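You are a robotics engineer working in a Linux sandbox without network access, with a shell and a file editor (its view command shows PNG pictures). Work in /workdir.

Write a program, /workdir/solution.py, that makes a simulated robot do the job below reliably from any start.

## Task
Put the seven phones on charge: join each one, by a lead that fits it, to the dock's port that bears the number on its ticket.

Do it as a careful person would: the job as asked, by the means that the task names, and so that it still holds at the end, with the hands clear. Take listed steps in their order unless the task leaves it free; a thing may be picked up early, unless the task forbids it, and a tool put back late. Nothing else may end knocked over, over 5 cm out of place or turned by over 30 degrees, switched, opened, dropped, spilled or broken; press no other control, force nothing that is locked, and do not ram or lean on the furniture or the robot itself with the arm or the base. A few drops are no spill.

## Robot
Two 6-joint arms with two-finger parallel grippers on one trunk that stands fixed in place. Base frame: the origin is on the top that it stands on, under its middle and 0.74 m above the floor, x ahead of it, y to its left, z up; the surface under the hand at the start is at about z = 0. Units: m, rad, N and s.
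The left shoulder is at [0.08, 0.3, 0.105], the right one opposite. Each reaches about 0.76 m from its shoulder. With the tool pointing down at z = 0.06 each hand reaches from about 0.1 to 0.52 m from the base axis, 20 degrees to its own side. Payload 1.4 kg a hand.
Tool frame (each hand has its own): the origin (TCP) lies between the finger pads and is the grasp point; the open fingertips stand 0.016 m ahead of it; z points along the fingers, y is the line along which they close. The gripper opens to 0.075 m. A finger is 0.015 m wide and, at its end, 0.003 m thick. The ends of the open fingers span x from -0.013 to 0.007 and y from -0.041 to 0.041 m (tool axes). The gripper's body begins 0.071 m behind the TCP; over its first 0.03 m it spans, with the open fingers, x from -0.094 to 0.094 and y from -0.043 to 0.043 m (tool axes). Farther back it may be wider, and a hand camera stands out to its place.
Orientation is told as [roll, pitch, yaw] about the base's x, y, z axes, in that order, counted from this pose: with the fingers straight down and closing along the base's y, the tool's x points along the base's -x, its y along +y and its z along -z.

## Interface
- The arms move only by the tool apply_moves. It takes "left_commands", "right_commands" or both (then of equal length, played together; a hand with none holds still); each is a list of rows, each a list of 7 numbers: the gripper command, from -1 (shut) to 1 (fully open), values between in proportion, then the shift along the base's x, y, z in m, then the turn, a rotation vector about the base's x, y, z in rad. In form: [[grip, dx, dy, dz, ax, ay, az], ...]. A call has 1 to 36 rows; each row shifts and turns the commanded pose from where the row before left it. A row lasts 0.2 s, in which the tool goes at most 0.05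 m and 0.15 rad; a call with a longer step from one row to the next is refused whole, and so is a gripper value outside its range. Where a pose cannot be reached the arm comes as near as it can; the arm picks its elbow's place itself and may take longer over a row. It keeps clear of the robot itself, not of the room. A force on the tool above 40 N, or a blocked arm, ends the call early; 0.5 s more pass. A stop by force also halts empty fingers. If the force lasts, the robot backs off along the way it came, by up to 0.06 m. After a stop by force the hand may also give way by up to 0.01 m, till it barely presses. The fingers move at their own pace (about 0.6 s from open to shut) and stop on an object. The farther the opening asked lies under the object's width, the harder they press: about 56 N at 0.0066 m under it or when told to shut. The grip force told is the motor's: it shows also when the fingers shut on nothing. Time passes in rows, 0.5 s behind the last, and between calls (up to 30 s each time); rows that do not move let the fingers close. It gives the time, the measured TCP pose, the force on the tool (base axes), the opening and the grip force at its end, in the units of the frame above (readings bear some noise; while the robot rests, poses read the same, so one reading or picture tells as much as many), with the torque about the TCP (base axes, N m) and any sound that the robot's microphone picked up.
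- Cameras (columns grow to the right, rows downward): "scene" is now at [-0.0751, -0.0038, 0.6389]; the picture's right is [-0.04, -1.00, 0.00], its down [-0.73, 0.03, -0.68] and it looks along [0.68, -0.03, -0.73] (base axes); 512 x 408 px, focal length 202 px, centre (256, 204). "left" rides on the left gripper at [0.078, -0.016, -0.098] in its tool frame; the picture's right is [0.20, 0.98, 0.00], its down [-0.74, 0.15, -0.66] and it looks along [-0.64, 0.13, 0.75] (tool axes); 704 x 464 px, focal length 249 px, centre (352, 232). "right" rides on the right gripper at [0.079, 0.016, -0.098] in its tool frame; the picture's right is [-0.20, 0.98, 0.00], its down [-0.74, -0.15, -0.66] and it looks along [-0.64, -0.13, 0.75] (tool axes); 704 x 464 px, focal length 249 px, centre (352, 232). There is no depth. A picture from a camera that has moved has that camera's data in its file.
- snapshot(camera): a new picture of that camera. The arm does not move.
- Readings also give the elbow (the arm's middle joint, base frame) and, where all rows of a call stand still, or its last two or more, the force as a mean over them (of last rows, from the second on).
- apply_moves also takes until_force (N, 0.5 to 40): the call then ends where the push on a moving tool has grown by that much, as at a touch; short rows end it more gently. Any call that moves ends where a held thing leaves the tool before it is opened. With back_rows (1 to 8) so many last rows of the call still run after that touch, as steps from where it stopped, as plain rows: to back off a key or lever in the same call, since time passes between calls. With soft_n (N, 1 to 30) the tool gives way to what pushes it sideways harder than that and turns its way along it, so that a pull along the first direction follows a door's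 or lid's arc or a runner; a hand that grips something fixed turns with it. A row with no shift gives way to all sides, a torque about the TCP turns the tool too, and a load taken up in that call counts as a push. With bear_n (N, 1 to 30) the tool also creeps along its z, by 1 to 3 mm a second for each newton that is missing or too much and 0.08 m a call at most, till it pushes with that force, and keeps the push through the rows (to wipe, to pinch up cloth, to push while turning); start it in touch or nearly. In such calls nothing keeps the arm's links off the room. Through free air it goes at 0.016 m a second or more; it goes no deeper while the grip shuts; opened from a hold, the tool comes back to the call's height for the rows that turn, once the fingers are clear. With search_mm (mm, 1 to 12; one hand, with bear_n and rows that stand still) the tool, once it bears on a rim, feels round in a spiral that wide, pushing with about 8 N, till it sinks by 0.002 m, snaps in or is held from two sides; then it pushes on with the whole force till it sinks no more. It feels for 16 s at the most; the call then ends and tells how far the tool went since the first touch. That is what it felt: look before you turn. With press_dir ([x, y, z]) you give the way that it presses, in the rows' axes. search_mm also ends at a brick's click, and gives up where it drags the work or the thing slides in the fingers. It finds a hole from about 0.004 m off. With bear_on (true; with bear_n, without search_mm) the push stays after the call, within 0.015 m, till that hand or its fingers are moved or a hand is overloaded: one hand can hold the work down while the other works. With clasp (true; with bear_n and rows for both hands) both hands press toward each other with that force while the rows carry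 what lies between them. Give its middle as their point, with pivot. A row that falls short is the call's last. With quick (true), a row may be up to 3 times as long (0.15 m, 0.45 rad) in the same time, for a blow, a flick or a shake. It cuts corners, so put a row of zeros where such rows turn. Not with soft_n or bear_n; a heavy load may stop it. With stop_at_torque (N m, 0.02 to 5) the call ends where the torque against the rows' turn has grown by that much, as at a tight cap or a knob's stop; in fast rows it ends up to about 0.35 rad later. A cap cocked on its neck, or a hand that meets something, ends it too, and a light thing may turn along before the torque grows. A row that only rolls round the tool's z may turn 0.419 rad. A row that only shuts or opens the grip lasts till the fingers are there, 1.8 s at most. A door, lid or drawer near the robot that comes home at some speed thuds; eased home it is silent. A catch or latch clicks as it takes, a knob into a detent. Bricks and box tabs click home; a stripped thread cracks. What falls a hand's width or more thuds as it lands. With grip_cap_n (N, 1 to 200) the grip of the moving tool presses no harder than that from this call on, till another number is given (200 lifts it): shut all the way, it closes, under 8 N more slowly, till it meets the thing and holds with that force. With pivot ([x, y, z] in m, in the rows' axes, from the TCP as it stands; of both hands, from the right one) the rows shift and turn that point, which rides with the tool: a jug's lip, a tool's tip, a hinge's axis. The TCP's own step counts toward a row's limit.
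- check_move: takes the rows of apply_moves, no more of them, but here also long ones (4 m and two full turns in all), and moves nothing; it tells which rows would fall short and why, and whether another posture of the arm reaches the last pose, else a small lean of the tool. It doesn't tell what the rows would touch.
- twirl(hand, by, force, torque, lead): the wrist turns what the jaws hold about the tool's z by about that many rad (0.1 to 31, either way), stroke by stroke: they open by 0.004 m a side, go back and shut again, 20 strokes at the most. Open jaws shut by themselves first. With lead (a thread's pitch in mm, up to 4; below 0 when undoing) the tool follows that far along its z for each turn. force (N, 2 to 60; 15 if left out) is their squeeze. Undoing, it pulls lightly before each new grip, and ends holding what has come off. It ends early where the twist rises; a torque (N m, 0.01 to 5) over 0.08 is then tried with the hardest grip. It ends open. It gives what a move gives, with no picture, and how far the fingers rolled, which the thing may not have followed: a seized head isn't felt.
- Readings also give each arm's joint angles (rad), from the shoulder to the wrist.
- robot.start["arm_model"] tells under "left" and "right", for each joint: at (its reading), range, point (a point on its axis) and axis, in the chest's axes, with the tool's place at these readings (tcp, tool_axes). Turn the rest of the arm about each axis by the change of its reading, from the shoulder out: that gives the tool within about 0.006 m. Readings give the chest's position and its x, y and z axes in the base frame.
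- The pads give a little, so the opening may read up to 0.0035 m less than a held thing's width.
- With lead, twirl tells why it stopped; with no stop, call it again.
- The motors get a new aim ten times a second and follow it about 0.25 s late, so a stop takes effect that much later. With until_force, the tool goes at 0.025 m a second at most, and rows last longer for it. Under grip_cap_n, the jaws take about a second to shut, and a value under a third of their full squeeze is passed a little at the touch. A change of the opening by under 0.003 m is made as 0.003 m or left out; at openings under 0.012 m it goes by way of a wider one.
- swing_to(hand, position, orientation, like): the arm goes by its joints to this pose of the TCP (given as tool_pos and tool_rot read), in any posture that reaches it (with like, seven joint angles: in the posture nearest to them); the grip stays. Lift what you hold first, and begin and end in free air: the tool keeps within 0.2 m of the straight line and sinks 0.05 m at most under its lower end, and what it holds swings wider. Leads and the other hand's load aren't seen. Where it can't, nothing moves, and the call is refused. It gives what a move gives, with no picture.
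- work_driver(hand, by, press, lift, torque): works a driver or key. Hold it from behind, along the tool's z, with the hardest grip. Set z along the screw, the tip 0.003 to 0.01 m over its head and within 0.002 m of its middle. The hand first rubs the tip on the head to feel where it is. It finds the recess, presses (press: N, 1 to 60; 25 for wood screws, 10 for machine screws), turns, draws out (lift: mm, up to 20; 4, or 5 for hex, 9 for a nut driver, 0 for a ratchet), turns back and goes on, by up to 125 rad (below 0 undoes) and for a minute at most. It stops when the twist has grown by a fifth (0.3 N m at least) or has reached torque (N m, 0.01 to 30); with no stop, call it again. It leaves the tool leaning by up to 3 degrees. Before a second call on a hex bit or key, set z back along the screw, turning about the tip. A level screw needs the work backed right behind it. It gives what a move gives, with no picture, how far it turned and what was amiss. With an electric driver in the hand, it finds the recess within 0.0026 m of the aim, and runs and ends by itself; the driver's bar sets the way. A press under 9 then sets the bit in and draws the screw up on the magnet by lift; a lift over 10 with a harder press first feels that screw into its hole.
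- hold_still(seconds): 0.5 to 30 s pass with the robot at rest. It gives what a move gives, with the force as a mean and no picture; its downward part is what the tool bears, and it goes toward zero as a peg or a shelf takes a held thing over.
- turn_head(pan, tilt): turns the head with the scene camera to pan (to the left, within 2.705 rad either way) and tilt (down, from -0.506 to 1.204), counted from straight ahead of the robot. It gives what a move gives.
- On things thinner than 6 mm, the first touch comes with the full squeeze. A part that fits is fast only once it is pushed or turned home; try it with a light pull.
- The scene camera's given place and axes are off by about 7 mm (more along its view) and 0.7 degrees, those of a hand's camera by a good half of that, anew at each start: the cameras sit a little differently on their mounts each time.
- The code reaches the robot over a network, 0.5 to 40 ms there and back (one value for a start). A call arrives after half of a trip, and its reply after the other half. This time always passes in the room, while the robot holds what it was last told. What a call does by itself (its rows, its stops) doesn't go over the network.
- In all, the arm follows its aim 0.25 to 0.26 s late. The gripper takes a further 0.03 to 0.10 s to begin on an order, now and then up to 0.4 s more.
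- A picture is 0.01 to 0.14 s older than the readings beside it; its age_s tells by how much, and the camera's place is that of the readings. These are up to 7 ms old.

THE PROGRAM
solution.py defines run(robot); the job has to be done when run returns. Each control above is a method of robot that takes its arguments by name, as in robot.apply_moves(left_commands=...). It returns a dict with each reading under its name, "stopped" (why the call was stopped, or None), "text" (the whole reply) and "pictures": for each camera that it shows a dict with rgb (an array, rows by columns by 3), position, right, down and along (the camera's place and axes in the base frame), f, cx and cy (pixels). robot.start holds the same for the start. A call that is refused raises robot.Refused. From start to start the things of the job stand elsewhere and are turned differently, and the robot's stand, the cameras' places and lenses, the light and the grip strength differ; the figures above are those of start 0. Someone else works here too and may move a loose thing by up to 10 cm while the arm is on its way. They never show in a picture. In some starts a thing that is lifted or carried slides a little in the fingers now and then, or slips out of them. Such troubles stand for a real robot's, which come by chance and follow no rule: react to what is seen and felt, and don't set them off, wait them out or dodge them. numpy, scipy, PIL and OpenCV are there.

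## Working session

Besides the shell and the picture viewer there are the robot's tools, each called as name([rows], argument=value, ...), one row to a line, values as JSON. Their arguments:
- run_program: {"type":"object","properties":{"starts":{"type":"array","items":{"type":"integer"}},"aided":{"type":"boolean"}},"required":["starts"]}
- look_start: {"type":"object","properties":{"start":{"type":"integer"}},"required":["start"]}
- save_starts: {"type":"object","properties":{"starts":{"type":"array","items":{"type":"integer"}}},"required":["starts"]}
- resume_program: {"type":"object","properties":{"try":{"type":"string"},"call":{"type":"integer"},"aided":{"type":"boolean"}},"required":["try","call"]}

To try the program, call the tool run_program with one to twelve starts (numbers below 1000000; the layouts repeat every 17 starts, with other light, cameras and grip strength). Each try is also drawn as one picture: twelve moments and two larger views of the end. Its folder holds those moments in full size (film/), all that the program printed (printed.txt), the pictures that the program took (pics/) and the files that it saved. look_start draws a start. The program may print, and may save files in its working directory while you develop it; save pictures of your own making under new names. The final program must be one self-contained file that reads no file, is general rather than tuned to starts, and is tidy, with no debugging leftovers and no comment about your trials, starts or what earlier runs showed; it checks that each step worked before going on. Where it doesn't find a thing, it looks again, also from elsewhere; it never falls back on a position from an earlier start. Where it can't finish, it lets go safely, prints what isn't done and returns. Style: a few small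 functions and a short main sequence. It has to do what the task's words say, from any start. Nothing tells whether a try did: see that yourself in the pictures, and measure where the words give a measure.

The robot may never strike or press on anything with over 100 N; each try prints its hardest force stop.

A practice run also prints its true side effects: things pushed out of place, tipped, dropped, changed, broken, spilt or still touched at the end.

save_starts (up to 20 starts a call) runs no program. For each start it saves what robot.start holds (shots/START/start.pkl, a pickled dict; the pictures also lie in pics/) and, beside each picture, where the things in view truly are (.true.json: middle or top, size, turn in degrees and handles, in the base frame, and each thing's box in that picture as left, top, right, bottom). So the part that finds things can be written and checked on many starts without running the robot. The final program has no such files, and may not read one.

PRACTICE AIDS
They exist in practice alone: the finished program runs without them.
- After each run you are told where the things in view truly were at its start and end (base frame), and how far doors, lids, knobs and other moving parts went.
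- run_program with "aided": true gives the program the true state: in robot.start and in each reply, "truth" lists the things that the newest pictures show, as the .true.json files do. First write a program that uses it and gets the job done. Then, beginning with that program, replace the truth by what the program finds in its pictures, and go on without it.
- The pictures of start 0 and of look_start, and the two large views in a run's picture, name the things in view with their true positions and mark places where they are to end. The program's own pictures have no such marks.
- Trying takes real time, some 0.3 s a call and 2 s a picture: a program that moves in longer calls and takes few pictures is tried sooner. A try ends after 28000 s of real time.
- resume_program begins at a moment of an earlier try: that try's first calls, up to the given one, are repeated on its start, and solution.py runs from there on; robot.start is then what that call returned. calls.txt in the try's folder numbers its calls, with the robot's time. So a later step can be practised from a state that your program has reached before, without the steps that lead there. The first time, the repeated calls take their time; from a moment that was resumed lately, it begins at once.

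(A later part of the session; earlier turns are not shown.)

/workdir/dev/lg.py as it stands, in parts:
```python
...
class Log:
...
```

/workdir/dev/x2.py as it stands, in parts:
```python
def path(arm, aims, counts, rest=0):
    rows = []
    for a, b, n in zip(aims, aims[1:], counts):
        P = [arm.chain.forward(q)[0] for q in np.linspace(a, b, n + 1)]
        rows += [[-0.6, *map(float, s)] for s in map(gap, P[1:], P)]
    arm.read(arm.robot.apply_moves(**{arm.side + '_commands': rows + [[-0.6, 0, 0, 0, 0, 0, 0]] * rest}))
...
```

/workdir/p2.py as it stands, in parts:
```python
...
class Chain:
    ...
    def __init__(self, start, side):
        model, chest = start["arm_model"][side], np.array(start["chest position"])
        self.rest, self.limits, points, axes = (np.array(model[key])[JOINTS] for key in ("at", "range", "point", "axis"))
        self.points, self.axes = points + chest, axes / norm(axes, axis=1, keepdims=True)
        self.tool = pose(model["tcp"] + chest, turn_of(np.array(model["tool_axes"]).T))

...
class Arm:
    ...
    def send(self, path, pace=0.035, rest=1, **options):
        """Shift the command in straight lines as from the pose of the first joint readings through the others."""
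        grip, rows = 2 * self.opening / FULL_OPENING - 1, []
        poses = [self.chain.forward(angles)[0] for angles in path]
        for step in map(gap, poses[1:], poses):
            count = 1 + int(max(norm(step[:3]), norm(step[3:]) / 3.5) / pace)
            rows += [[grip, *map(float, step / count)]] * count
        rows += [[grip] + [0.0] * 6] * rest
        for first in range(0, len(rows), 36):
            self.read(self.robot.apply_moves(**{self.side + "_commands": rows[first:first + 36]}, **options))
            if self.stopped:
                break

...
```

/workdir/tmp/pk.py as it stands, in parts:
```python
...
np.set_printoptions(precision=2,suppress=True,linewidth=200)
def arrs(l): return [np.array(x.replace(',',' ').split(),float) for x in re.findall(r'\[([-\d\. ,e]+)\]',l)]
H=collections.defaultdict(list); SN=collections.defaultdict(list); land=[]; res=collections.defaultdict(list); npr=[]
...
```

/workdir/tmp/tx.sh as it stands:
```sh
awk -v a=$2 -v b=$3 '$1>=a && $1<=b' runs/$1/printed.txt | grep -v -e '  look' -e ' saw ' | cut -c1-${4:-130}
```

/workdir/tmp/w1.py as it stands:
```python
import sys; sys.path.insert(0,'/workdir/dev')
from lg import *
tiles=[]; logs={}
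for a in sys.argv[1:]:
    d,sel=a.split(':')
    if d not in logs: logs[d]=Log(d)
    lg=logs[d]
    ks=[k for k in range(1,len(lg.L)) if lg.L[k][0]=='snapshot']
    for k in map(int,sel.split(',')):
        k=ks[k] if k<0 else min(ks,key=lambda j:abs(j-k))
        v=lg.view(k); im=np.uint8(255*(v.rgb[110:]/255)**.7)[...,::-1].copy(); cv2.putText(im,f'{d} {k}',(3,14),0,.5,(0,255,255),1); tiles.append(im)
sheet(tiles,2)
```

View /workdir/tmp/a.png

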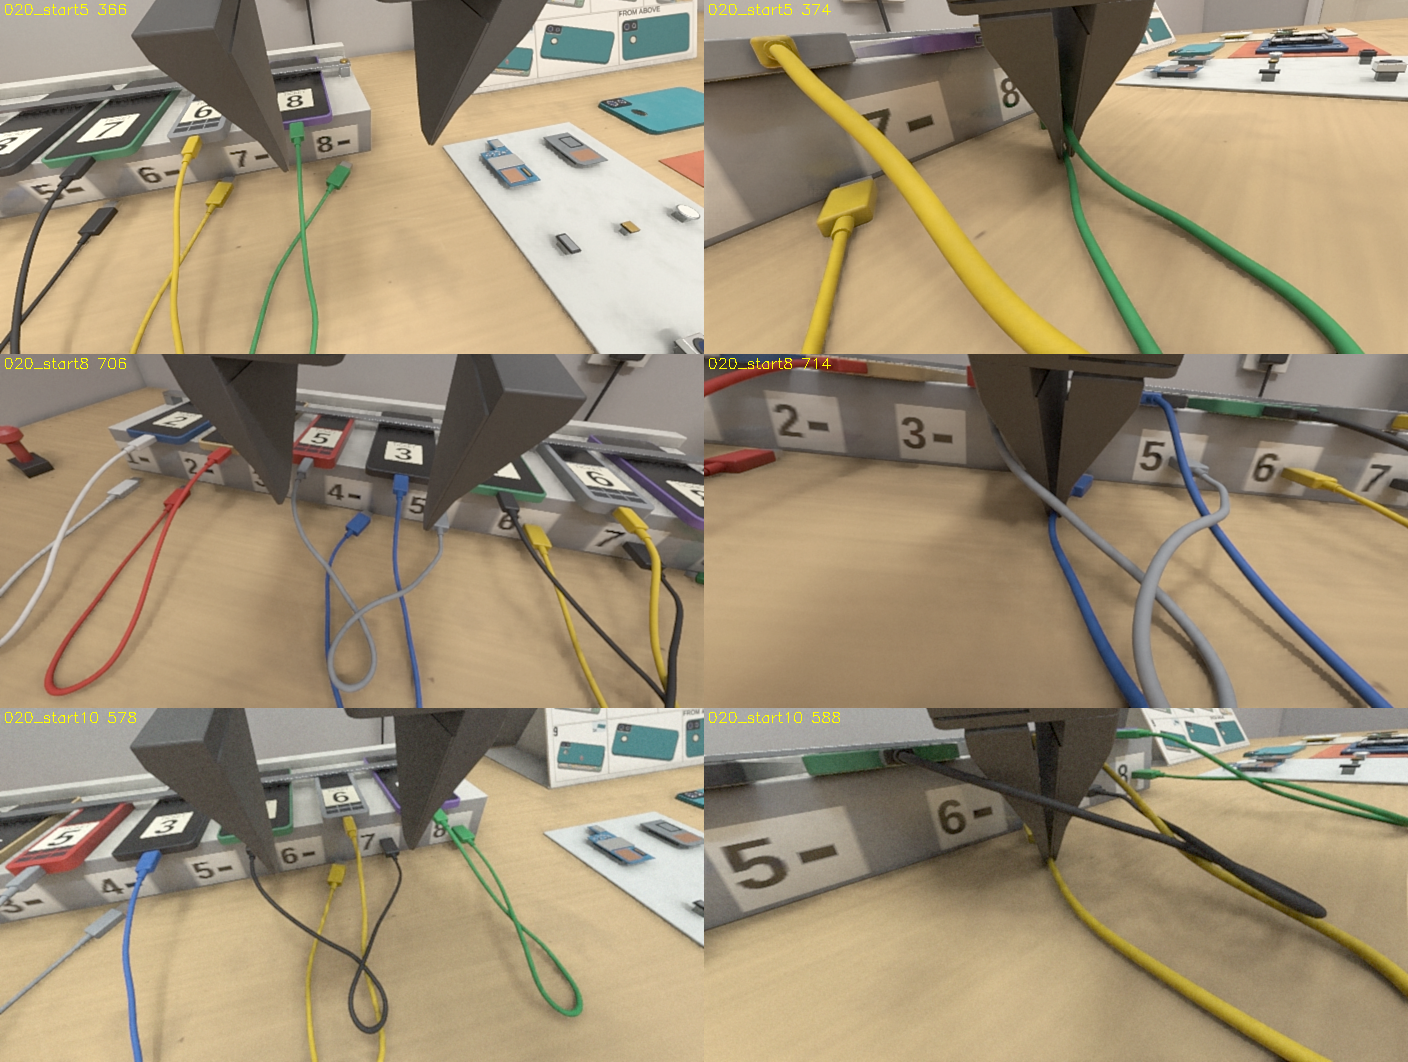

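```bash
cd /workdir && bash tmp/tx.sh 020_start2 153 163 260; bash tmp/tx.sh 020_start11 404 431 330 | grep -v ' lag '; bash tmp/tx.sh 020_start7 887 888 400; python - <<'EOF'
import sys,re,glob; sys.path.insert(0,'/workdir/dev')
from lg import *
np.set_printoptions(precision=2)
lg=Log('020_start11')
print(lg.L[0][2]['arm_model']['right']['range'])
for k in (403,405,407,408,409,410,411,413,415,421,424,425,426,427,428,430,431,433):
    if lg.L[k][0]=='apply_moves': r=lg.L[k][2]; print(k,r['right_joint angles'],r['right_tool_pos'],r['right_tool_rot'])
lg=Log('020_start7'); r=lg.L[887][2]; print(r['right_joint angles'],r['right_tool_pos'])
def arrs(l): return [np.array(x.replace(',',' ').split(),float) for x in re.findall(r'\[([-\d\. ,e]+)\]',l)]
P={}
for f in glob.glob('runs/020_*/printed.txt'):
    for l in open(f):
        if ' probe ' in l: w=l.split(); P.setdefault((w[3]=='wide',w[4]),[]).append(arrs(l))
for k,v in sorted(P.items()):
    v=np.array(v); print(k,len(v))
    for i,n in enumerate(('rest','slow','slow+strain','fast+strain')): m=np.median(v[:,i],0); print('   ',n,m,1.48*np.median(abs(v[:,i]-m),0))
EOF
python tmp/pk.py 020 -q | tail -11;  python tmp/w1.py 020_start6:255,272,426 020_start2:160
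```

```text
153 210s    lag [1.7 1.8 -1.3 -0.2 0.2 -0.3]
154 210s   nose 0.8 width 0.0114 true [1.3 0.5 0.6 -0.8 -0.9 0.1]
155 212s    lag [0. 0. 1.9 -0.1 -0.8 0.]
158 214s    go 4 [-16.9 -0.7 0.2 -0.4 -0.1 0.3] true [-16.2 1.2 0.8 0. -1. 2.] [-1.3 -0.3 -1.4]
160 216s    go 4 [-5.4 0.7 0.7 0.4 0. -0.1] true [-5.2 2. 0.8 0. -1. 1.] [-5.8 -2.9 -0.9]
161 218s !! right stopped in row 7 (right hand): the force on the tool passed its limit at 40 N (the readings are from after the stop); the commanded pose is now the measured one
162 218s    go 39 [-22. -35. -4.9 -6.9 0.8 -2.6] true [-21.2 -33.3 -5.4 0. 0. 0.] [-1.3 0.5 0.1]
163 218s   lay [-99 -115 0] 
404 515s   held [71.8 -6.2 -58.6 -1.7 29.7 -5.6] width 0.003 tip z 0.0055
405 516s   lay [-181 -308 0] 
414 527s == green wide try 2 [-28 -335 -50] to [0 -308 0] q1.16 ('right', 0, 96, False)
422 538s   held [82.2 -4.6 -60.7 -1. 29.4 -5.8] width 0.003 tip z 0.0025
423 539s   lay [-191 -310 0] 
427 544s !! right right hand out of reach, approached as far as the arm can: row 4 (row 4: the arm would meet the robot's body; short by 0.007 m and 0.07 rad)
430 547s !! right right hand out of reach, approached as far as the arm can: row 1 (row 1: the arm would meet the robot's body; short by 0.03 m and 0.0 rad)
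431 548s !! right right hand out of reach, approached as far as the arm can: row 1 (row 1: the arm would meet the robot's body; short by 0.03 m and 0.035 rad)
887 1122s !! right right hand out of reach, approached as far as the arm can: row 9 (row 9: the arm would meet the robot's body; short by 0.007 m and 0.035 rad)
[[-2.58309, 3.01942], [-1.53589, 2.05949], [0.0, 0.0], [0.03491, 3.05433], [-1.53589, 1.53589], [0.03491, 3.10669], [-2.05949, 2.05949]]
403 [0.262, 0.096, 0.0, 2.161, 0.674, 2.051, 1.265] [0.3697, -0.2581, 0.0205] [0.072, -0.517, -1.075]
405 [0.262, 0.096, 0.0, 2.161, 0.675, 2.051, 1.265] [0.3697, -0.2581, 0.0208] [0.072, -0.517, -1.075]
407 [0.201, -0.14, 0.0, 2.347, 0.501, 1.946, 0.857] [0.3507, -0.2715, 0.0377] [0.115, -0.553, -0.773]
408 [0.075, -0.365, 0.0, 2.517, 0.342, 1.758, 0.408] [0.3367, -0.2931, 0.0508] [0.131, -0.66, -0.441]
409 [0.101, -0.36, 0.0, 2.519, 0.318, 1.78, 0.426] [0.341, -0.2881, 0.0518] [0.136, -0.68, -0.443]
410 [0.098, -0.293, 0.0, 2.606, 0.124, 1.78, 0.424] [0.3502, -0.2884, 0.0275] [0.162, -0.716, -0.464]
411 [0.099, -0.293, 0.0, 2.623, 0.133, 1.78, 0.424] [0.343, -0.289, 0.0204] [0.143, -0.693, -0.45]
413 [-0.145, 0.028, 0.0, 1.791, 1.093, 1.538, -0.075] [0.3492, -0.3399, 0.123] [0.014, -0.232, -0.068]
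415 [0.216, -0.035, 0.0, 2.136, 0.717, 1.963, 0.97] [0.3649, -0.2644, 0.0596] [0.065, -0.5, -0.836]
421 [0.206, 0.017, 0.0, 2.267, 0.525, 1.986, 0.963] [0.3644, -0.2714, 0.0178] [0.057, -0.524, -0.843]
424 [0.201, 0.012, 0.0, 2.243, 0.574, 1.984, 0.965] [0.3615, -0.2732, 0.0235] [0.038, -0.511, -0.841]
425 [0.131, -0.202, 0.0, 2.416, 0.478, 1.855, 0.642] [0.3325, -0.2856, 0.0327] [0.066, -0.524, -0.594]
426 [0.016, -0.394, 0.0, 2.562, 0.464, 1.702, 0.3] [0.2957, -0.3053, 0.0303] [0.04, -0.523, -0.33]
427 [-0.105, -0.538, 0.0, 2.621, 0.529, 1.55, 0.028] [0.27, -0.3176, 0.0337] [0.037, -0.527, -0.138]
428 [-0.11, -0.532, 0.0, 2.674, 0.473, 1.546, 0.023] [0.2669, -0.318, 0.0211] [0.037, -0.527, -0.134]
430 [-0.108, -0.538, 0.0, 2.674, 0.478, 1.546, 0.019] [0.266, -0.3175, 0.0216] [0.035, -0.527, -0.131]
431 [-0.11, -0.543, 0.0, 2.662, 0.496, 1.545, 0.017] [0.2665, -0.3173, 0.0251] [0.036, -0.527, -0.129]
433 [-0.11, -0.543, 0.0, 2.66, 0.496, 1.545, 0.017] [0.2665, -0.3174, 0.0252] [0.036, -0.528, -0.129]
[0.595, -0.63, 0.0, 2.464, 0.723, 1.576, -0.016] [0.2369, -0.1821, 0.0876]
(False, 'left') 31
    rest [-6.4 -0.5  0.1  0. ] [0.74 0.74 0.59 0.15]
    slow [-0.4 -0.3 -0.9  0.3] [1.04 0.74 1.04 0.3 ]
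    slow+strain [-0.3 -0.2 -1.1  0.6] [1.04 0.74 1.18 0.3 ]
    fast+strain [-0.4 -0.3 -0.9  0.5] [1.18 0.59 0.89 0.3 ]
(False, 'right') 35
    rest [-6.4 -0.1  0.1 -0.1] [0.59 0.74 0.74 0.15]
    slow [-0.8  0.2 -1.1  0.3] [0.89 0.59 0.89 0.15]
    slow+strain [-0.6  0.4 -1.4  0.6] [1.04 0.59 0.89 0.3 ]
    fast+strain [-0.7  0.7 -1.2  0.6] [0.89 0.89 0.74 0.15]
(True, 'left') 25
    rest [-6.4 -0.5  0.   0.1] [0.59 0.74 0.74 0.15]
    slow [-0.4 -0.7 -1.2  0.5] [1.04 0.89 1.18 0.44]
    slow+strain [-0.2 -0.8 -1.4  0.7] [1.33 0.74 1.18 0.44]
    fast+strain [-0.5 -0.1 -1.7  0.7] [1.33 1.04 1.78 0.59]
(True, 'right') 25
    rest [-6.6 -0.6 -0.4  0. ] [0.89 1.18 1.33 0.15]
    slow [-0.9 -0.4 -1.7  0.4] [0.89 0.59 1.04 0.3 ]
    slow+strain [-0.7 -0.3 -2.2  0.8] [0.89 0.59 0.74 0.44]
    fast+strain [-0.9 -0.3 -1.7  0.6] [0.89 0.59 1.04 0.3 ]
('round', 'l') 9 hole med [10.5  0.  -0.2] sd [0.85 0.14 0.28]
('round', 'r') 10 hole med [9.95 0.05 0.  ] sd [0.46 0.13 0.14]
('slim', 'l') 22 hole med [ 5.6  -0.15  0.  ] sd [0.79 0.19 0.19]
('slim', 'r') 25 hole med [5.3 0.  0.3] sd [0.65 0.34 0.27]
('wide', 'l') 24 hole med [ 8.2  -0.25 -0.1 ] sd [1.89 0.32 0.42]
('wide', 'r') 24 hole med [ 7.8  -0.15  0.  ] sd [1.44 0.44 0.29]
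slim push count at snap [ 0  0  0  9 30  8]
round push count at snap [ 0  0  0  6 12  1]
wide push count at snap [ 0  0  0  1 30 17]
first landing [0.06 0.06] [0.9 0.8] practise [ 0  0  0  0  0  0  0  0 12 84  7 10  1  2]
```

View /workdir/tmp/a.png

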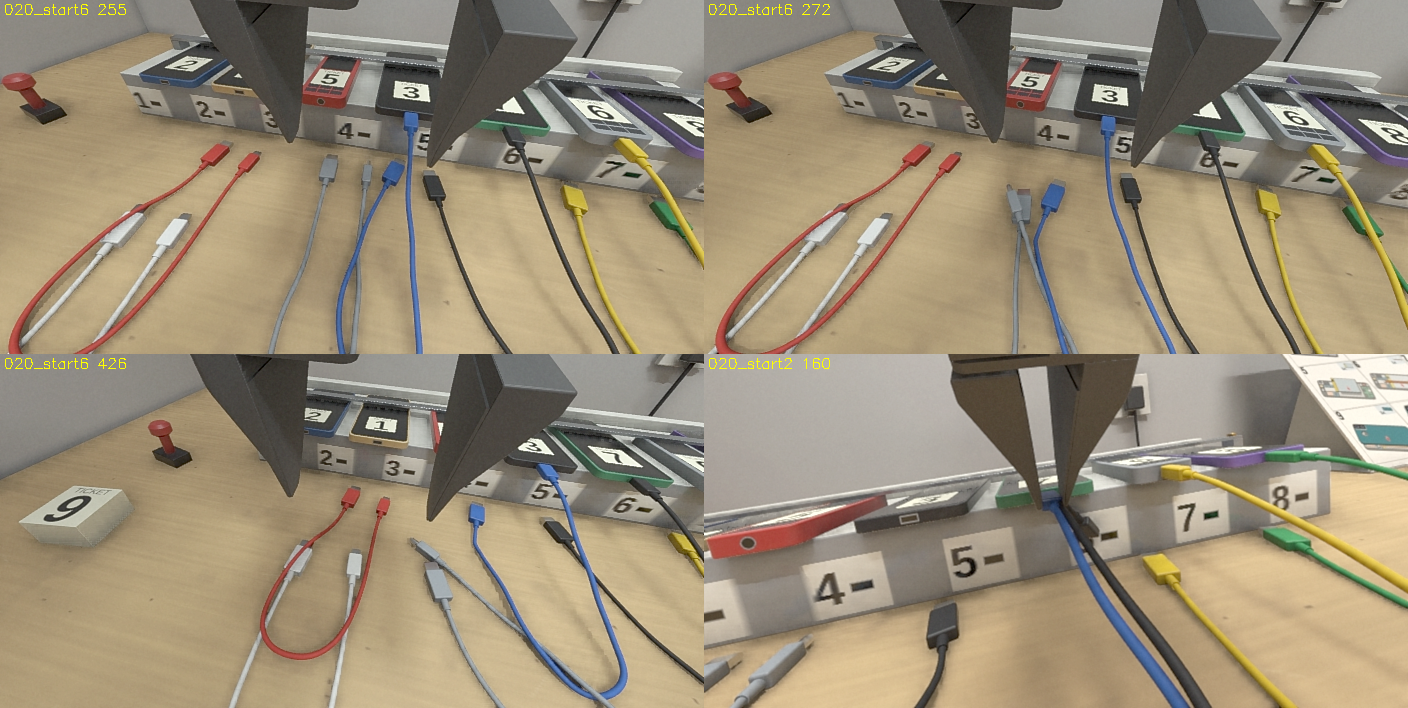

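```bash
cd /workdir && wc -l p1.py p2.py dev/trail.py && cat p2.py
```

```text
  445 p1.py
  564 p2.py
   76 dev/trail.py
 1085 total


# ---------------------------------------------------------------- the arms

JOINTS = [0, 1, 3, 4, 5, 6]
STIFFNESS = np.array([80, 80, 80, 10, 10, 10.0])
FULL_OPENING = 0.075
TRAVEL_Z = 0.105
FIRST_DOUBT = np.diag([0.05] * 6 + [0.01] * 3) ** 2


def hand_at(tip, yaw=0.0, tilt=0.2):
    """The tool's pose with the fingertips at that point, leaning forward by the tilt."""
    return pose(tip, (0, 0, yaw)) @ pose(turn=(0, -tilt, 0)) @ DOWN @ shift(z=-0.016)


class Chain:
    """An arm's kinematics in the base frame."""

    def __init__(self, start, side):
        model, chest = start["arm_model"][side], np.array(start["chest position"])
        self.rest, self.limits, points, axes = (np.array(model[key])[JOINTS] for key in ("at", "range", "point", "axis"))
        self.points, self.axes = points + chest, axes / norm(axes, axis=1, keepdims=True)
        self.tool = pose(model["tcp"] + chest, turn_of(np.array(model["tool_axes"]).T))

    def forward(self, angles, held=np.eye(4)):
        """The pose of what the tool holds, and its Jacobian."""
        T, points, axes = np.eye(4), [], []
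        for point, axis, angle in zip(self.points, self.axes, angles - self.rest):
            points.append(place(T, point))
            axes.append(T[:3, :3] @ axis)
            T = T @ pose(point, axis * angle) @ shift(*-point)
        T = T @ self.tool @ held
        return T, np.hstack([np.cross(axes, T[:3, 3] - points), axes]).T

    def inverse(self, goal, angles):
        for _ in range(40):
            T, jacobian = self.forward(angles)
            step = solve(jacobian.T @ jacobian + 1e-5 * np.eye(6), jacobian.T @ gap(goal, T))
            angles = angles + step / max(1, abs(step).max() / 0.3)
            if abs(step).max() < 1e-5:
                break
        return angles


class Arm:
    """An arm that learns from each picture of the dock how far its joints truly lie from their readings."""

    def __init__(self, robot, side, dock):
        self.robot, self.side, self.dock = robot, side, dock
        self.sign = 1 if side == "left" else -1
        self.chain = Chain(robot.start, side)
        self.angles = self.chain.rest
        self.given_mount = self.mount = inv(self.chain.tool) @ View(robot.start["pictures"][side]).camera
        self.bias, self.doubt = np.zeros(9), FIRST_DOUBT.copy()
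        self.opening, self.heard = FULL_OPENING, set()
        self.read(robot.start)

    def read(self, reply):
        turn = Rotation.from_euler("xyz", reply[self.side + "_tool_rot"]).as_rotvec()
        angles = self.chain.inverse(pose(reply[self.side + "_tool_pos"], turn) @ DOWN, self.angles)
        self.doubt[:6, :6] += np.diag(0.002 ** 2 + (0.02 * (angles - self.angles)) ** 2)
        self.angles, self.width = angles, reply[self.side + "_grip_width"]
        self.stopped = bool(reply.get("stopped")) or "out of reach" in reply.get("text", "")
        self.heard |= {sound for sound in ("snap", "pop") if sound in reply.get("text", "")}
        for line in extra(reply): note("!!", self.side, line[:170])  # dev

    def base(self):
        return inv(self.dock.pose) @ shift(*self.bias[6:])

    def tool(self):
        return self.base() @ self.chain.forward(self.angles + self.bias[:6])[0]

    def tip(self):
        return place(self.tool(), (0, 0, 0.016))

    def jacobian(self, angles, held):
        """How what the tool holds moves with the joints and with the base's place, in the dock's axes."""
        jacobian = np.hstack([self.chain.forward(angles + self.bias[:6], held)[1], np.eye(6, 3)])
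        return np.kron(np.eye(2), self.base()[:3, :3]) @ jacobian

    def angles_for(self, tool):
        return self.chain.inverse(inv(self.base()) @ tool, self.chain.rest) - self.bias[:6]

    def reaches(self, tool):
        angles = self.angles_for(tool)
        miss = gap(tool, self.base() @ self.chain.forward(angles + self.bias[:6])[0])
        low, high = self.chain.limits.T
        return norm(miss) < 1e-3 and (angles > low + (0.1, 0.1, 0.45, 0.1, 0.2, 0.1)).all() and (angles < high - 0.1).all()

    def send(self, path, pace=0.035, rest=1, **options):
        """Shift the command in straight lines as from the pose of the first joint readings through the others."""
        grip, rows = 2 * self.opening / FULL_OPENING - 1, []
        poses = [self.chain.forward(angles)[0] for angles in path]
        for step in map(gap, poses[1:], poses):
            count = 1 + int(max(norm(step[:3]), norm(step[3:]) / 3.5) / pace)
            rows += [[grip, *map(float, step / count)]] * count
        rows += [[grip] + [0.0] * 6] * rest
        for first in range(0, len(rows), 36):
            self.read(self.robot.apply_moves(**{self.side + "_commands": rows[first:first + 36]}, **options))
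            if self.stopped:
                break

    def move(self, *tools, **how):
        self.send([self.angles, *map(self.angles_for, tools)], **how)

    def grip(self, opening, force=200):
        self.opening = opening
        self.send([], grip_cap_n=force)

    def raised(self, tool):
        """The pose at travelling height over this one, drawn back from the phones."""
        x, y, z = place(tool, (0, 0, 0.016))
        return hand_at((min(x, -0.06), y, max(z, TRAVEL_Z)), heading(tool @ DOWN), 0.4)

    def travel(self, *tools):
        self.move(self.raised(self.tool()), self.raised(tools[0]), *tools)

    def park(self):
        spot = inv(self.dock.pose) @ hand_at((0.25, 0.33 * self.sign, 0.17), tilt=0.3)
        if norm(gap(spot, self.tool())[:3]) > 0.04:
            self.move(*[self.raised(self.tool())] * int(self.tool()[2, 3] < 0.09), spot)

    def snapshot(self):
        view = View(self.robot.snapshot(camera=self.side)["pictures"][self.side])
        self.angles = view.angles = self.chain.inverse(view.camera @ inv(self.given_mount), self.angles)
        return view

    def locate(self, view):
        """Place the view's camera by the dock, and correct the joints' bias by it as a Kalman filter does."""
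        def attempt(doubt, search):
            view.camera, expected = guess, slope @ doubt @ slope.T + spread(0.0002, 0.0005)
            search(view, edges)
            left, share = fit_camera(view, edges, guess, expected)
            gain = doubt @ slope.T @ inv(expected)
            return share, view.camera, self.bias + gain @ gap(view.camera, guess), doubt - gain @ (expected - left) @ gain.T

        for part in [PALM, *fingers(self.width)]:
            view.hide(place(inv(self.mount), part))
        guess = self.base() @ self.chain.forward(view.angles + self.bias[:6], self.mount)[0]
        slope, edges = self.jacobian(view.angles, self.mount), self.dock.edges(guess[2, 3])
        best = (0.45, guess, self.bias, self.doubt)
        for doubt, search, margin in ((self.doubt, aim_camera, 0), (self.doubt + FIRST_DOUBT, search_camera, 0.05)):
            if best[0] < GOOD_FIT and (fit := attempt(doubt, search))[0] > best[0] + margin:
                best = fit
                if margin: note("  wide search")  # dev
        view.camera, self.bias, self.doubt = best[1:]
        note("  look", self.side, round(best[0], 2), show(gap(view.camera, guess)))  # dev
        keep(self, view)  # dev
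        return view

    def look(self):
        return self.locate(self.snapshot())

    def calibrate(self, views):
        """Find the camera's true place on the hand from where it sees the open fingertips."""
        view, brightest = views[0], np.max([view.grey for view in views], 0)
        rows, sides = [], []
        for side in (1, -1):
            tip = (SEEN_TIP + (0, self.width / 2, 0)) * (1, side, 1)
            around = view.project(place(inv(self.given_mount), tip)) + grid(span(-30, 30), span(-45, 25)) / MM
            patch = sample(brightest, around)
            labels = cv2.connectedComponents(np.uint8(patch < np.percentile(patch, (5, 60)).mean()))[1]
            finger = around[labels == 1 + np.bincount(labels[:, 0], minlength=2)[1:].argmax()]
            end = finger[finger[:, 1] > finger[:, 1].max() - 2].mean(0)
            ray = self.given_mount[:3, :3] @ np.r_[(end - view.centre) / view.focal, 1]
            rows.append(np.eye(3) - np.outer(ray, ray) / (ray @ ray))
            sides.append(rows[-1] @ tip)
        self.mount = pose(solve(sum(rows), sum(sides)), turn_of(self.given_mount))
        note("mount", self.side, show(gap(self.mount, self.given_mount)))  # dev

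    def outline(self, tool, opening):
        """Points all over the fingers, the gripper's body and the camera."""
        blades = [np.linspace(finger[:8], finger[4:], 8).reshape(-1, 2, 2, 3) for finger in fingers(opening)]
        parts = [np.linspace(blade[:, 0], blade[:, 1], 6) for blade in blades]
        parts.append(grid(span(-80, 10, 15), span(-50, 50, 10), span(-71, -101, 15)))
        parts.append(place(self.mount, grid(span(-22, 22, 11), span(-22, 22, 11), span(-25, 0, 12.5))))
        return place(tool, np.vstack([part.reshape(-1, 3) for part in parts]))


# ---------------------------------------------------------------- plugging in

# Spots round the socket's mouth at which the pin is tried, as y and z.
PECKS = MM * np.array([(0, 0), (0, 0), (0, 1.8), (0, -1.8), (2, 0), (-2, 0), (0, 0)])
# Ever harder pushes: how far the command leads the hand, and the push's lean in y and z, which frees a pin that binds.
PUSHES = [(0.04, 0, 0), (0.066, 0, 0), (0.086, 0, 0), (0.103, 0, 0), (0.107, 0, -0.15), (0.107, 0.15, -0.05),
          (0.107, -0.15, -0.05), (0.111, 0, -0.3), (0.113, 0, 0)]


class Thrust:
    """Strokes of a held plug at its socket. Each takes the same run-up, so that friction holds
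    the joints back by the same amount every time, and that amount can be learnt."""

    def __init__(self, arm, pin, socket):
        self.arm, self.pin, self.socket = arm, pin, socket
        self.aim, self.mouth = arm.angles, arm.angles_for(socket @ inv(pin))
        self.jacobian = arm.jacobian(self.mouth, pin)[:, :6]
        self.drift = MM * np.array([-0.6 * arm.sign, -0.9])

    def at(self, x, y=0.0, z=0.0):
        """The joints' aim that brings the pin to this place, counted from the socket's mouth."""
        return self.mouth + solve(self.jacobian, (x, y, z, 0, 0, 0))

    def strain(self, lead, *lean):
        """How far beyond their places the soft joints must aim to push the pin straight ahead."""
        give = (1, *lean) @ self.jacobian[:3] / STIFFNESS
        return give * lead / norm(self.arm.chain.forward(self.mouth)[1][:3] @ give)

    def go(self, *path):
        """Take the joints' aim along this path; gives where the pin is then seen."""
        self.arm.send([self.aim, *path], pace=0.006, rest=0)
        self.aim = self.arm.angles if self.arm.stopped else path[-1]
        self.arm.look()
        note("   go", round(1e3 * norm(gap(self.arm.chain.forward(path[-1])[0], self.arm.chain.forward(self.arm.angles)[0])[:3])), show(gap(self.arm.tool() @ self.pin, self.socket)), "true", true_gap(self.socket), force_now(self.arm))  # dev
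        return gap(self.arm.tool() @ self.pin, self.socket)

    def practise(self):
        """Make strokes that end short of the socket, till two of them end where they should."""
        hits, x = 0, -0.012
        for _ in range(7):
            error = self.go(self.at(x - 0.02), self.at(x)) - (x, 0, 0, 0, 0, 0)
            hits = hits + 1 if norm(error[:3]) < 2.5 * MM else 0
            self.mouth, x = self.mouth - solve(self.jacobian, error) / (1 + 0.7 * hits), -0.006
            if hits == 2 or self.arm.stopped or norm(error[:3]) > 0.025:
                break
        return hits > 0

    def press(self, spot, length):
        """Touch at this spot, and push harder and harder while the pin sinks in.
        The plug is home if it snapped, or if it sank all the way and then stays under a light pull."""
        self.arm.heard.discard("snap")
        strain = self.strain(0.012, 0, 0)
        approach = [self.at(x, *spot - self.drift) for x in MM * np.array([-20, -3, 0, 2])]
        seen = [self.go(*approach, approach[-1] + strain)[:3]]
        self.drift += 0.6 * np.clip(seen[0][1:] - spot, -3 * MM, 3 * MM)
        for push in PUSHES:
            stalled = len(seen) > 2 and seen[-1][0] < min(seen[-3][0] + 0.6 * MM, seen[0][0] + 2 * MM)
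            if "snap" in self.arm.heard or self.arm.stopped or stalled:
                break
            strain = self.strain(*push)
            seen.append(self.go(self.at(*seen[-1] + (2 * MM, 0, 0)) + strain)[:3])
        if not self.arm.stopped:
            self.go(*(self.at(*seen[-1]) + share * strain for share in (0.7, 0.4, 0.1)))
        if "snap" in self.arm.heard:
            return True
        sunk = seen[-1][0] > length + max(-2 * MM, seen[0][0] - 2.5 * MM)
        if sunk: note("  sunk without snap")  # dev
        return sunk and self.go(self.at(*seen[-1] - (0.02, 0, 0)))[0] > seen[-1][0] - 3 * MM


def holds(arm, kind):
    return abs(arm.width + 1.1 * MM - KINDS[kind].width) < 0.9 * MM


def carry(arm, *tools):
    """Move in short legs; where the lead holds the hand back, slacken it and give False."""
    lag = np.zeros(6)
    for tool in tools:
        start = arm.tool()
        whole = gap(tool, start)
        for share in np.linspace(0, 1, 2 + int(norm(whole[:3]) / 0.04))[1:]:
            goal = nudge(start, share * whole)
            arm.move(goal, pace=0.02, rest=0)
            lag += gap(goal, arm.tool())
            note("   lag", show(lag))  # dev
            if arm.stopped:
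                return False
            if norm(lag[:3]) > 0.025:
                arm.move(nudge(arm.tool(), -lag))
                return False
    return True


def nose_height(view, plug, kind, colour):
    """How far above its expected place the top front edge of a plug shows against the table.
    The plug's pose is given in the camera's frame."""
    heights = span(-9, 19)
    strip = sample(view.rgb, view.project(place(plug, grid(0, span(-2, 2), KINDS[kind].height / 2 + heights))))
    table = np.median(view.rgb[len(view.rgb) // 2::4, ::4], axis=(0, 1))
    shades = np.log((np.maximum(strip.mean(0), 0) + 8) / (table + 8))
    windows = np.lib.stride_tricks.sliding_window_view(shades, 25, axis=0)
    step = (windows[..., 8:12].mean(2) - windows[..., 13:17].mean(2)) @ np.log(0.55 * np.array(COLOURS[colour]))
    bare = 1 / (1 + (windows[..., 16:].std(1).mean(1) / 0.04) ** 4)
    return heights[12 + np.argmax(step * bare * (1 + np.exp(-(heights[12:-12] / MM - 1) ** 2 / 12)))]


def pin_in_hand(arm, held, plug):
    """Where the held plug's pin is in the tool's frame, or None if the plug has slipped far.
    A cable behind it can mislead the eye, so an odd height is measured again over other ground."""
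    heights = []
    for x, z in ((-0.1, 0.045), (-0.12, 0.045), (-0.11, 0.028)):
        if not carry(arm, hand_at((x, plug.socket[1, 3], z), tilt=0.3)) or not holds(arm, plug.kind):
            return None
        heights.append(nose_height(arm.look(), inv(arm.mount) @ held, plug.kind, plug.colour))
        note("  nose", round(heights[-1] * 1000, 1), "width", arm.width, "true", true_held(arm, held))  # dev
        if abs(heights[-1] - 0.6 * MM) < MM:
            break
    height = min(heights, key=abs)
    return held @ shift(KINDS[plug.kind].pin, 0.2 * MM * arm.sign, 0.8 * height + 0.3 * MM) if abs(height) < 4 * MM else None


def plug_in(arm, held, plug):
    """Carry the held plug over the hanging leads to its socket and seat it."""
    over = [hand_at((-0.1, y, 0.085), tilt=0.3) for y in (plug.pose[1, 3], plug.socket[1, 3])]
    if not carry(arm, shift(-0.015, 0, 0.03) @ arm.tool(), *over[:2 * (norm(gap(*over)) > 0.025)]):
        return False
    pin = pin_in_hand(arm, held, plug)
    if pin is None or not carry(arm, shift(-0.04, 0, 0.004) @ plug.socket @ inv(pin)):
        return False
    arm.look()
    thrust = Thrust(arm, pin, plug.socket)
    for count, spot in enumerate(PECKS * (arm.sign, 1)):
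        if not holds(arm, plug.kind) or (count == 0 or arm.stopped) and not thrust.practise():
            break
        if count == 0: probe(thrust, plug)  # dev
        note("  peck", spot * 1000)  # dev
        if thrust.press(spot, KINDS[plug.kind].pin):
            return True
    return False


def let_go(arm):
    arm.grip(max(arm.width + 0.011, 0.016))
    clear = shift(-0.015, 0, 0.03) @ arm.tool()
    arm.move(clear, arm.raised(clear), rest=0)


# ---------------------------------------------------------------- the job

# A hold is taken so far behind the plug's front: on its body, or beyond that on its cable.
Grasp = namedtuple("Grasp", "arm spot yaw tilt back on_body")


def hand_for(grasp, height):
    return hand_at((*grasp.spot[:2, 3], height), heading(grasp.spot) + grasp.yaw, grasp.tilt)


class Plug:
    """One end of a lead."""

    def __init__(self, colour, kind):
        self.colour, self.kind = colour, kind
        self.pose = self.cable = self.socket = None
        self.quality, self.roundness, self.weight = LIKELY, 0.0, 1e-9
        self.seated, self.awkward, self.tries = False, False, 0

    def weigh_shape(self, roundness, weight):
        self.roundness += weight * roundness
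        self.weight += weight


class Job:
    def __init__(self, robot):
        self.robot, self.dock = robot, Dock()
        self.arms = [Arm(robot, side, self.dock) for side in ("left", "right")]
        self.wide = {colour: Plug(colour, "wide") for colour in COLOURS}
        self.small = {colour: Plug(colour, "slim") for colour in COLOURS}
        self.plugs = [*self.small.values(), *self.wide.values()]
        self.ports = self.map = None

    def loose(self):
        return [plug for plug in self.plugs if not plug.seated]

    def use(self, arm):
        self.arms[arm is self.arms[0]].park()
        return arm

    def arm_near(self, y):
        return self.arms[int(y + self.dock.pose[1, 3] < 0)]

    def take_in(self, view):
        """Note where the view shows loose plugs better than they were known."""
        for y, kind in self.dock.filled.items():
            view.hide(place(inv(view.camera) @ socket_pose(kind, y), corners(-KINDS[kind].length, 0, *KINDS[kind][1:3])))
        wanted = {colour: ["wide"] * (not self.wide[colour].seated) + ["slim", "round"] * (not self.small[colour].seated)
                  for colour in COLOURS}
        self.map = TableMap(view)
        for seen in self.map.sightings(wanted):
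            plug = (self.wide if seen.kind == "wide" else self.small)[seen.colour]
            note("    saw", seen.colour, seen.kind, flat(seen.pose), round(seen.roundness), round(seen.quality, 2), off(seen))  # dev
            if seen.quality > SURE:
                plug.weigh_shape(seen.roundness, (1 + abs(place(inv(seen.pose), self.map.eye)[1]) / 0.02) ** -2)
            if seen.quality > plug.quality:
                plug.quality, plug.pose, plug.cable = seen.quality, seen.pose, seen.cable

    def overlook(self, x, y):
        arm = self.use(self.arm_near(y))
        arm.opening = FULL_OPENING
        arm.travel(hand_at((np.clip(x, -0.23, -0.11), np.clip(y, -0.42, 0.42), TRAVEL_Z)))
        return arm.look()

    def sweep(self, x):
        """Views all along the dock, from which the cameras also learn their places on the hands."""
        views = []
        for arm in self.arms:
            shots, arm.opening = [], FULL_OPENING
            for y in np.linspace(0.29 * arm.sign, 0.03 * arm.sign - self.dock.pose[1, 3], 4):
                self.use(arm).travel(hand_at((x, y, TRAVEL_Z)))
                shots.append(arm.snapshot())
            if arm.mount is arm.given_mount:
                arm.calibrate(shots)
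            views += map(arm.locate, shots[::-1])
        return views

    def survey(self):
        """Find the dock, read its sockets and tickets and find the leads; looks again from elsewhere if need be."""
        for x in (-0.17, -0.13, -0.21):
            for arm in self.arms:
                arm.park()
            scene = View(self.robot.snapshot(camera="scene")["pictures"]["scene"], 1)
            self.dock.pose = find_dock(scene, self.dock.edges())
            views = self.sweep(x)
            correction = miscount(views, self.dock.edges())
            self.dock.pose = self.dock.pose @ inv(correction)
            note("dock", flat(self.dock.pose), correction[1, 3])  # dev
            for view in views:
                view.camera = correction @ view.camera
            kinds = [read_socket(views, y) for y in PHONE_Y]
            self.ports = read_tickets(views, kinds) if all(kinds) else None
            note(kinds, self.ports)  # dev
            if self.ports is not None:
                self.dock.kinds = kinds
                for view in views:
                    self.take_in(view)
                return True
        return False

    def assign(self):
        """Give each phone a lead that fits it and lies near; leads that are plugged in stay."""
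        cost = np.zeros((len(COLOURS), len(PHONE_Y)))
        for row, wide, small in zip(cost, self.wide.values(), self.small.values()):
            row -= small.roundness / small.weight * (np.array(self.dock.kinds) == "round")
            for plug, ys in ((wide, self.ports), (small, PHONE_Y)):
                if plug.seated:
                    row += 1e6 * abs(ys - plug.socket[1, 3])
                elif plug.pose is not None:
                    row += (PHONE_Y - plug.cable[-1][1, 3]) ** 2
        for colour, phone in zip(COLOURS, linear_sum_assignment(cost)[1]):
            self.small[colour].kind = self.dock.kinds[phone]
            self.small[colour].socket = socket_pose(self.dock.kinds[phone], PHONE_Y[phone])
            self.wide[colour].socket = socket_pose("wide", self.ports[phone])

    def find(self, plug):
        """Look for the plug from several sides of where it last lay, and failing that all over the table."""
        for other in self.loose():
            other.quality = LIKELY
        for sweep_x in (-0.14, -0.22):
            if plug.pose is not None:
                plug.quality = POSSIBLE
                for offset in np.roll([(-0.04, 0), (-0.04, 0.05), (-0.04, -0.05), (-0.09, 0.015)], -(plug.tries // 3), 0):
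                    self.take_in(self.overlook(*plug.pose[:2, 3] + offset))
                    if plug.quality > SURE and abs(plug.pose[1, 3] - self.map.eye[1]) < 0.13:
                        break
                if plug.quality > (LIKELY if sweep_x > -0.2 else POSSIBLE):
                    return True
            note("  sweep for", plug.colour, plug.kind, plug.quality)  # dev
            for view in self.sweep(sweep_x):
                self.take_in(view)
        return False

    def choose_grasp(self, plug):
        """A hold on the body, by which the plug can go into its socket, or else on the cable, to draw it into the open."""
        first = self.arm_near((plug.pose + plug.socket)[1, 3] / 2)
        arms, length = sorted(self.arms, key=lambda arm: arm is not first), KINDS[plug.kind].length
        grasps = [Grasp(arm, plug.pose @ shift(0.003 - length), 0, 0.72, length - 0.003, True)
                  for arm in arms if plug.quality > LIKELY and not plug.awkward]
        grasps += [Grasp(arm, plug.cable[step], yaw, 0.5, length + 0.005 * step, False)
                   for yaw in (0, np.pi) for step in range(4 + plug.tries // 2 % 3 * 3, 16) for arm in arms]
        for grasp in grasps:
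            hand = hand_for(grasp, 0)
            needed = [hand, grasp.arm.raised(hand)] + [plug.socket @ inv(plug.pose) @ hand] * grasp.on_body
            if self.dock.clearance(grasp.arm.outline(hand, 0.025)) > 0.003 and all(map(grasp.arm.reaches, needed)):
                return grasp
        return None

    def pick(self, plug, grasp):
        """Take the hold; gives the plug's pose in the tool's frame.
        The fingers come down shut to a plug's body, so that no hanging lead gets between them."""
        arm, opening = self.use(grasp.arm), 0.013 + (KINDS[plug.kind].width if grasp.on_body else 0.01)
        arm.opening = 0 if grasp.on_body else opening
        arm.travel(hand_for(grasp, 0.045))
        arm.look()
        arm.move(hand_for(grasp, 0.016), pace=0.01)
        arm.grip(opening)
        arm.look()
        arm.move(hand_for(grasp, 0.011), hand_for(grasp, 0.001 if grasp.on_body else -0.001), pace=0.003, rest=0)
        arm.grip(0, 200 if grasp.on_body else 5)
        arm.look()
        held = inv(arm.tool() @ DOWN) @ shift(z=KINDS[plug.kind].height / 2 - plug.pose[2, 3]) @ plug.pose
        note("  held", show(gap(held, np.eye(4))), "width", arm.width, "tip z", arm.tip()[2].round(4))  # dev
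        return DOWN @ pose(held[:3, 3] * (1, 0, 1), turn_of(held) * (0, 1, 0))

    def in_the_way(self, plug):
        """The loose plugs that this one's lead would cover once it is in."""
        return [other for other in self.loose() if other is not plug and other.pose is not None
                and (other.kind == "wide") == (plug.kind == "wide") and abs(other.pose - plug.socket)[1, 3] < 0.032]

    def free_spots(self, plug, y):
        """Places near y for the plug to lie: bare, between the hanging leads and, if it must wait, off the other ports."""
        spots = grid(span(-80, -125, 15), y + span(-90, 90, 6)).reshape(-1, 2)
        lanes = [other.socket[1, 3] for other in self.plugs
                 if other.seated or other.kind == plug.kind == "wide" and other is not plug and self.in_the_way(plug)]
        costs = 0.3 * np.exp(-((spots[:, 1:] - lanes) / 0.025) ** 2).sum(1) + 2.5 * norm(spots - (-0.08, y), axis=1)
        return spots[np.argsort(costs + self.map.clutter(spots - (0.01, 0)) + (abs(spots[:, 1]) > 0.37))]

    def lay_down(self, plug, grasp):
        """Put what the hand holds on a free spot, pointing at the dock if it can; a plug on its edge is tipped over."""
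        arm = grasp.arm
        arm.move(shift(min(0, -0.06 - arm.tip()[0]), 0, 0.002) @ arm.tool(), pace=0.02, rest=0)
        yaws = np.array([1.4, 1.1, 0.8]) * -np.sign(heading(plug.pose)) if grasp.yaw else [0]
        on_edge = abs(arm.width + 1.1 * MM - KINDS[plug.kind].height) < 0.7 * MM and plug.kind != "round"
        lean = pose(turn=(0.65 * on_edge * (-1) ** (plug.tries // 3), 0, 0))
        hands = (shift(x - grasp.back, y, 0.004) @ lean @ hand_at((0, 0, 0), yaw, grasp.tilt - 0.2 * on_edge)
                 for x, y in self.free_spots(plug, arm.tip()[1]) for yaw in yaws)
        hand = next(filter(arm.reaches, hands), hand_for(grasp, 0.004))
        note("  lay", flat(hand @ shift(z=0.016) @ DOWN), "edge" * int(on_edge))  # dev
        carry(arm, shift(z=0.012) @ arm.tool(), shift(z=0.014) @ hand)
        arm.move(shift(z=hand[2, 3] - arm.tool()[2, 3]) @ arm.tool(), pace=0.004)

    def connect(self, plug):
        """One try at getting the plug into its socket, or at least to a better place."""
        plug.tries += 1
        focus(plug)  # dev
        found = self.find(plug)
        self.assign()
        grasp = found and self.choose_grasp(plug)
        note("==", plug.colour, plug.kind, "try", plug.tries, *([flat(plug.pose), "to", flat(plug.socket), "q%.2f" % plug.quality] if found else []), grasp and (grasp.arm.side, round(grasp.yaw), round(grasp.back * 1000), grasp.on_body))  # dev
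        if not grasp:
            return
        arm, held = grasp.arm, self.pick(plug, grasp)
        if grasp.on_body and plug.kind != "wide" and (holds(arm, "round") or holds(arm, "slim")):
            plug.weigh_shape(100 if holds(arm, "round") else -100, 3)
            self.assign()
        plug.awkward = grasp.on_body and arm.width < 0.005
        waits = plug.kind == "wide" and plug.tries == 1 and self.in_the_way(plug)
        if grasp.on_body and holds(arm, plug.kind) and arm.tip()[2] < 0.0055 and not waits and plug_in(arm, held, plug):
            plug.seated = True
            self.dock.filled[plug.socket[1, 3]] = plug.kind
            note("SEATED", plug.colour, plug.kind)  # dev
        elif arm.width > (0.005 if grasp.on_body else 0.0004):
            self.lay_down(plug, grasp)
        let_go(arm)

    def next_plug(self):
        """The phones' ends first, and those that cover no other plug; one that keeps failing waits for the rest."""
        return min((plug for plug in self.loose() if plug.tries < 12), default=None, key=lambda plug: (
            plug.tries // 4, plug.kind == "wide", plug.pose is None, len(self.in_the_way(plug)),
            plug.tries if self.in_the_way(plug) else -plug.tries, plug.socket[1, 3]))


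def run(robot):
    robot = recorded(robot)  # dev
    job = Job(robot)
    if job.survey():
        job.assign()
        while plug := job.next_plug():
            job.connect(plug)
            if G["t"] > BUDGET: break  # dev
    for y in (0.264, 0.088, -0.088, -0.264): job.overlook(-0.13, y)  # dev
    for arm in job.arms:
        arm.park()
    for plug in job.loose():
        print(f"Not done: the {plug.kind} plug of the {plug.colour} lead is not in.")
    note("END", 14 - len(job.loose()), "\n" * 3000)  # dev
```

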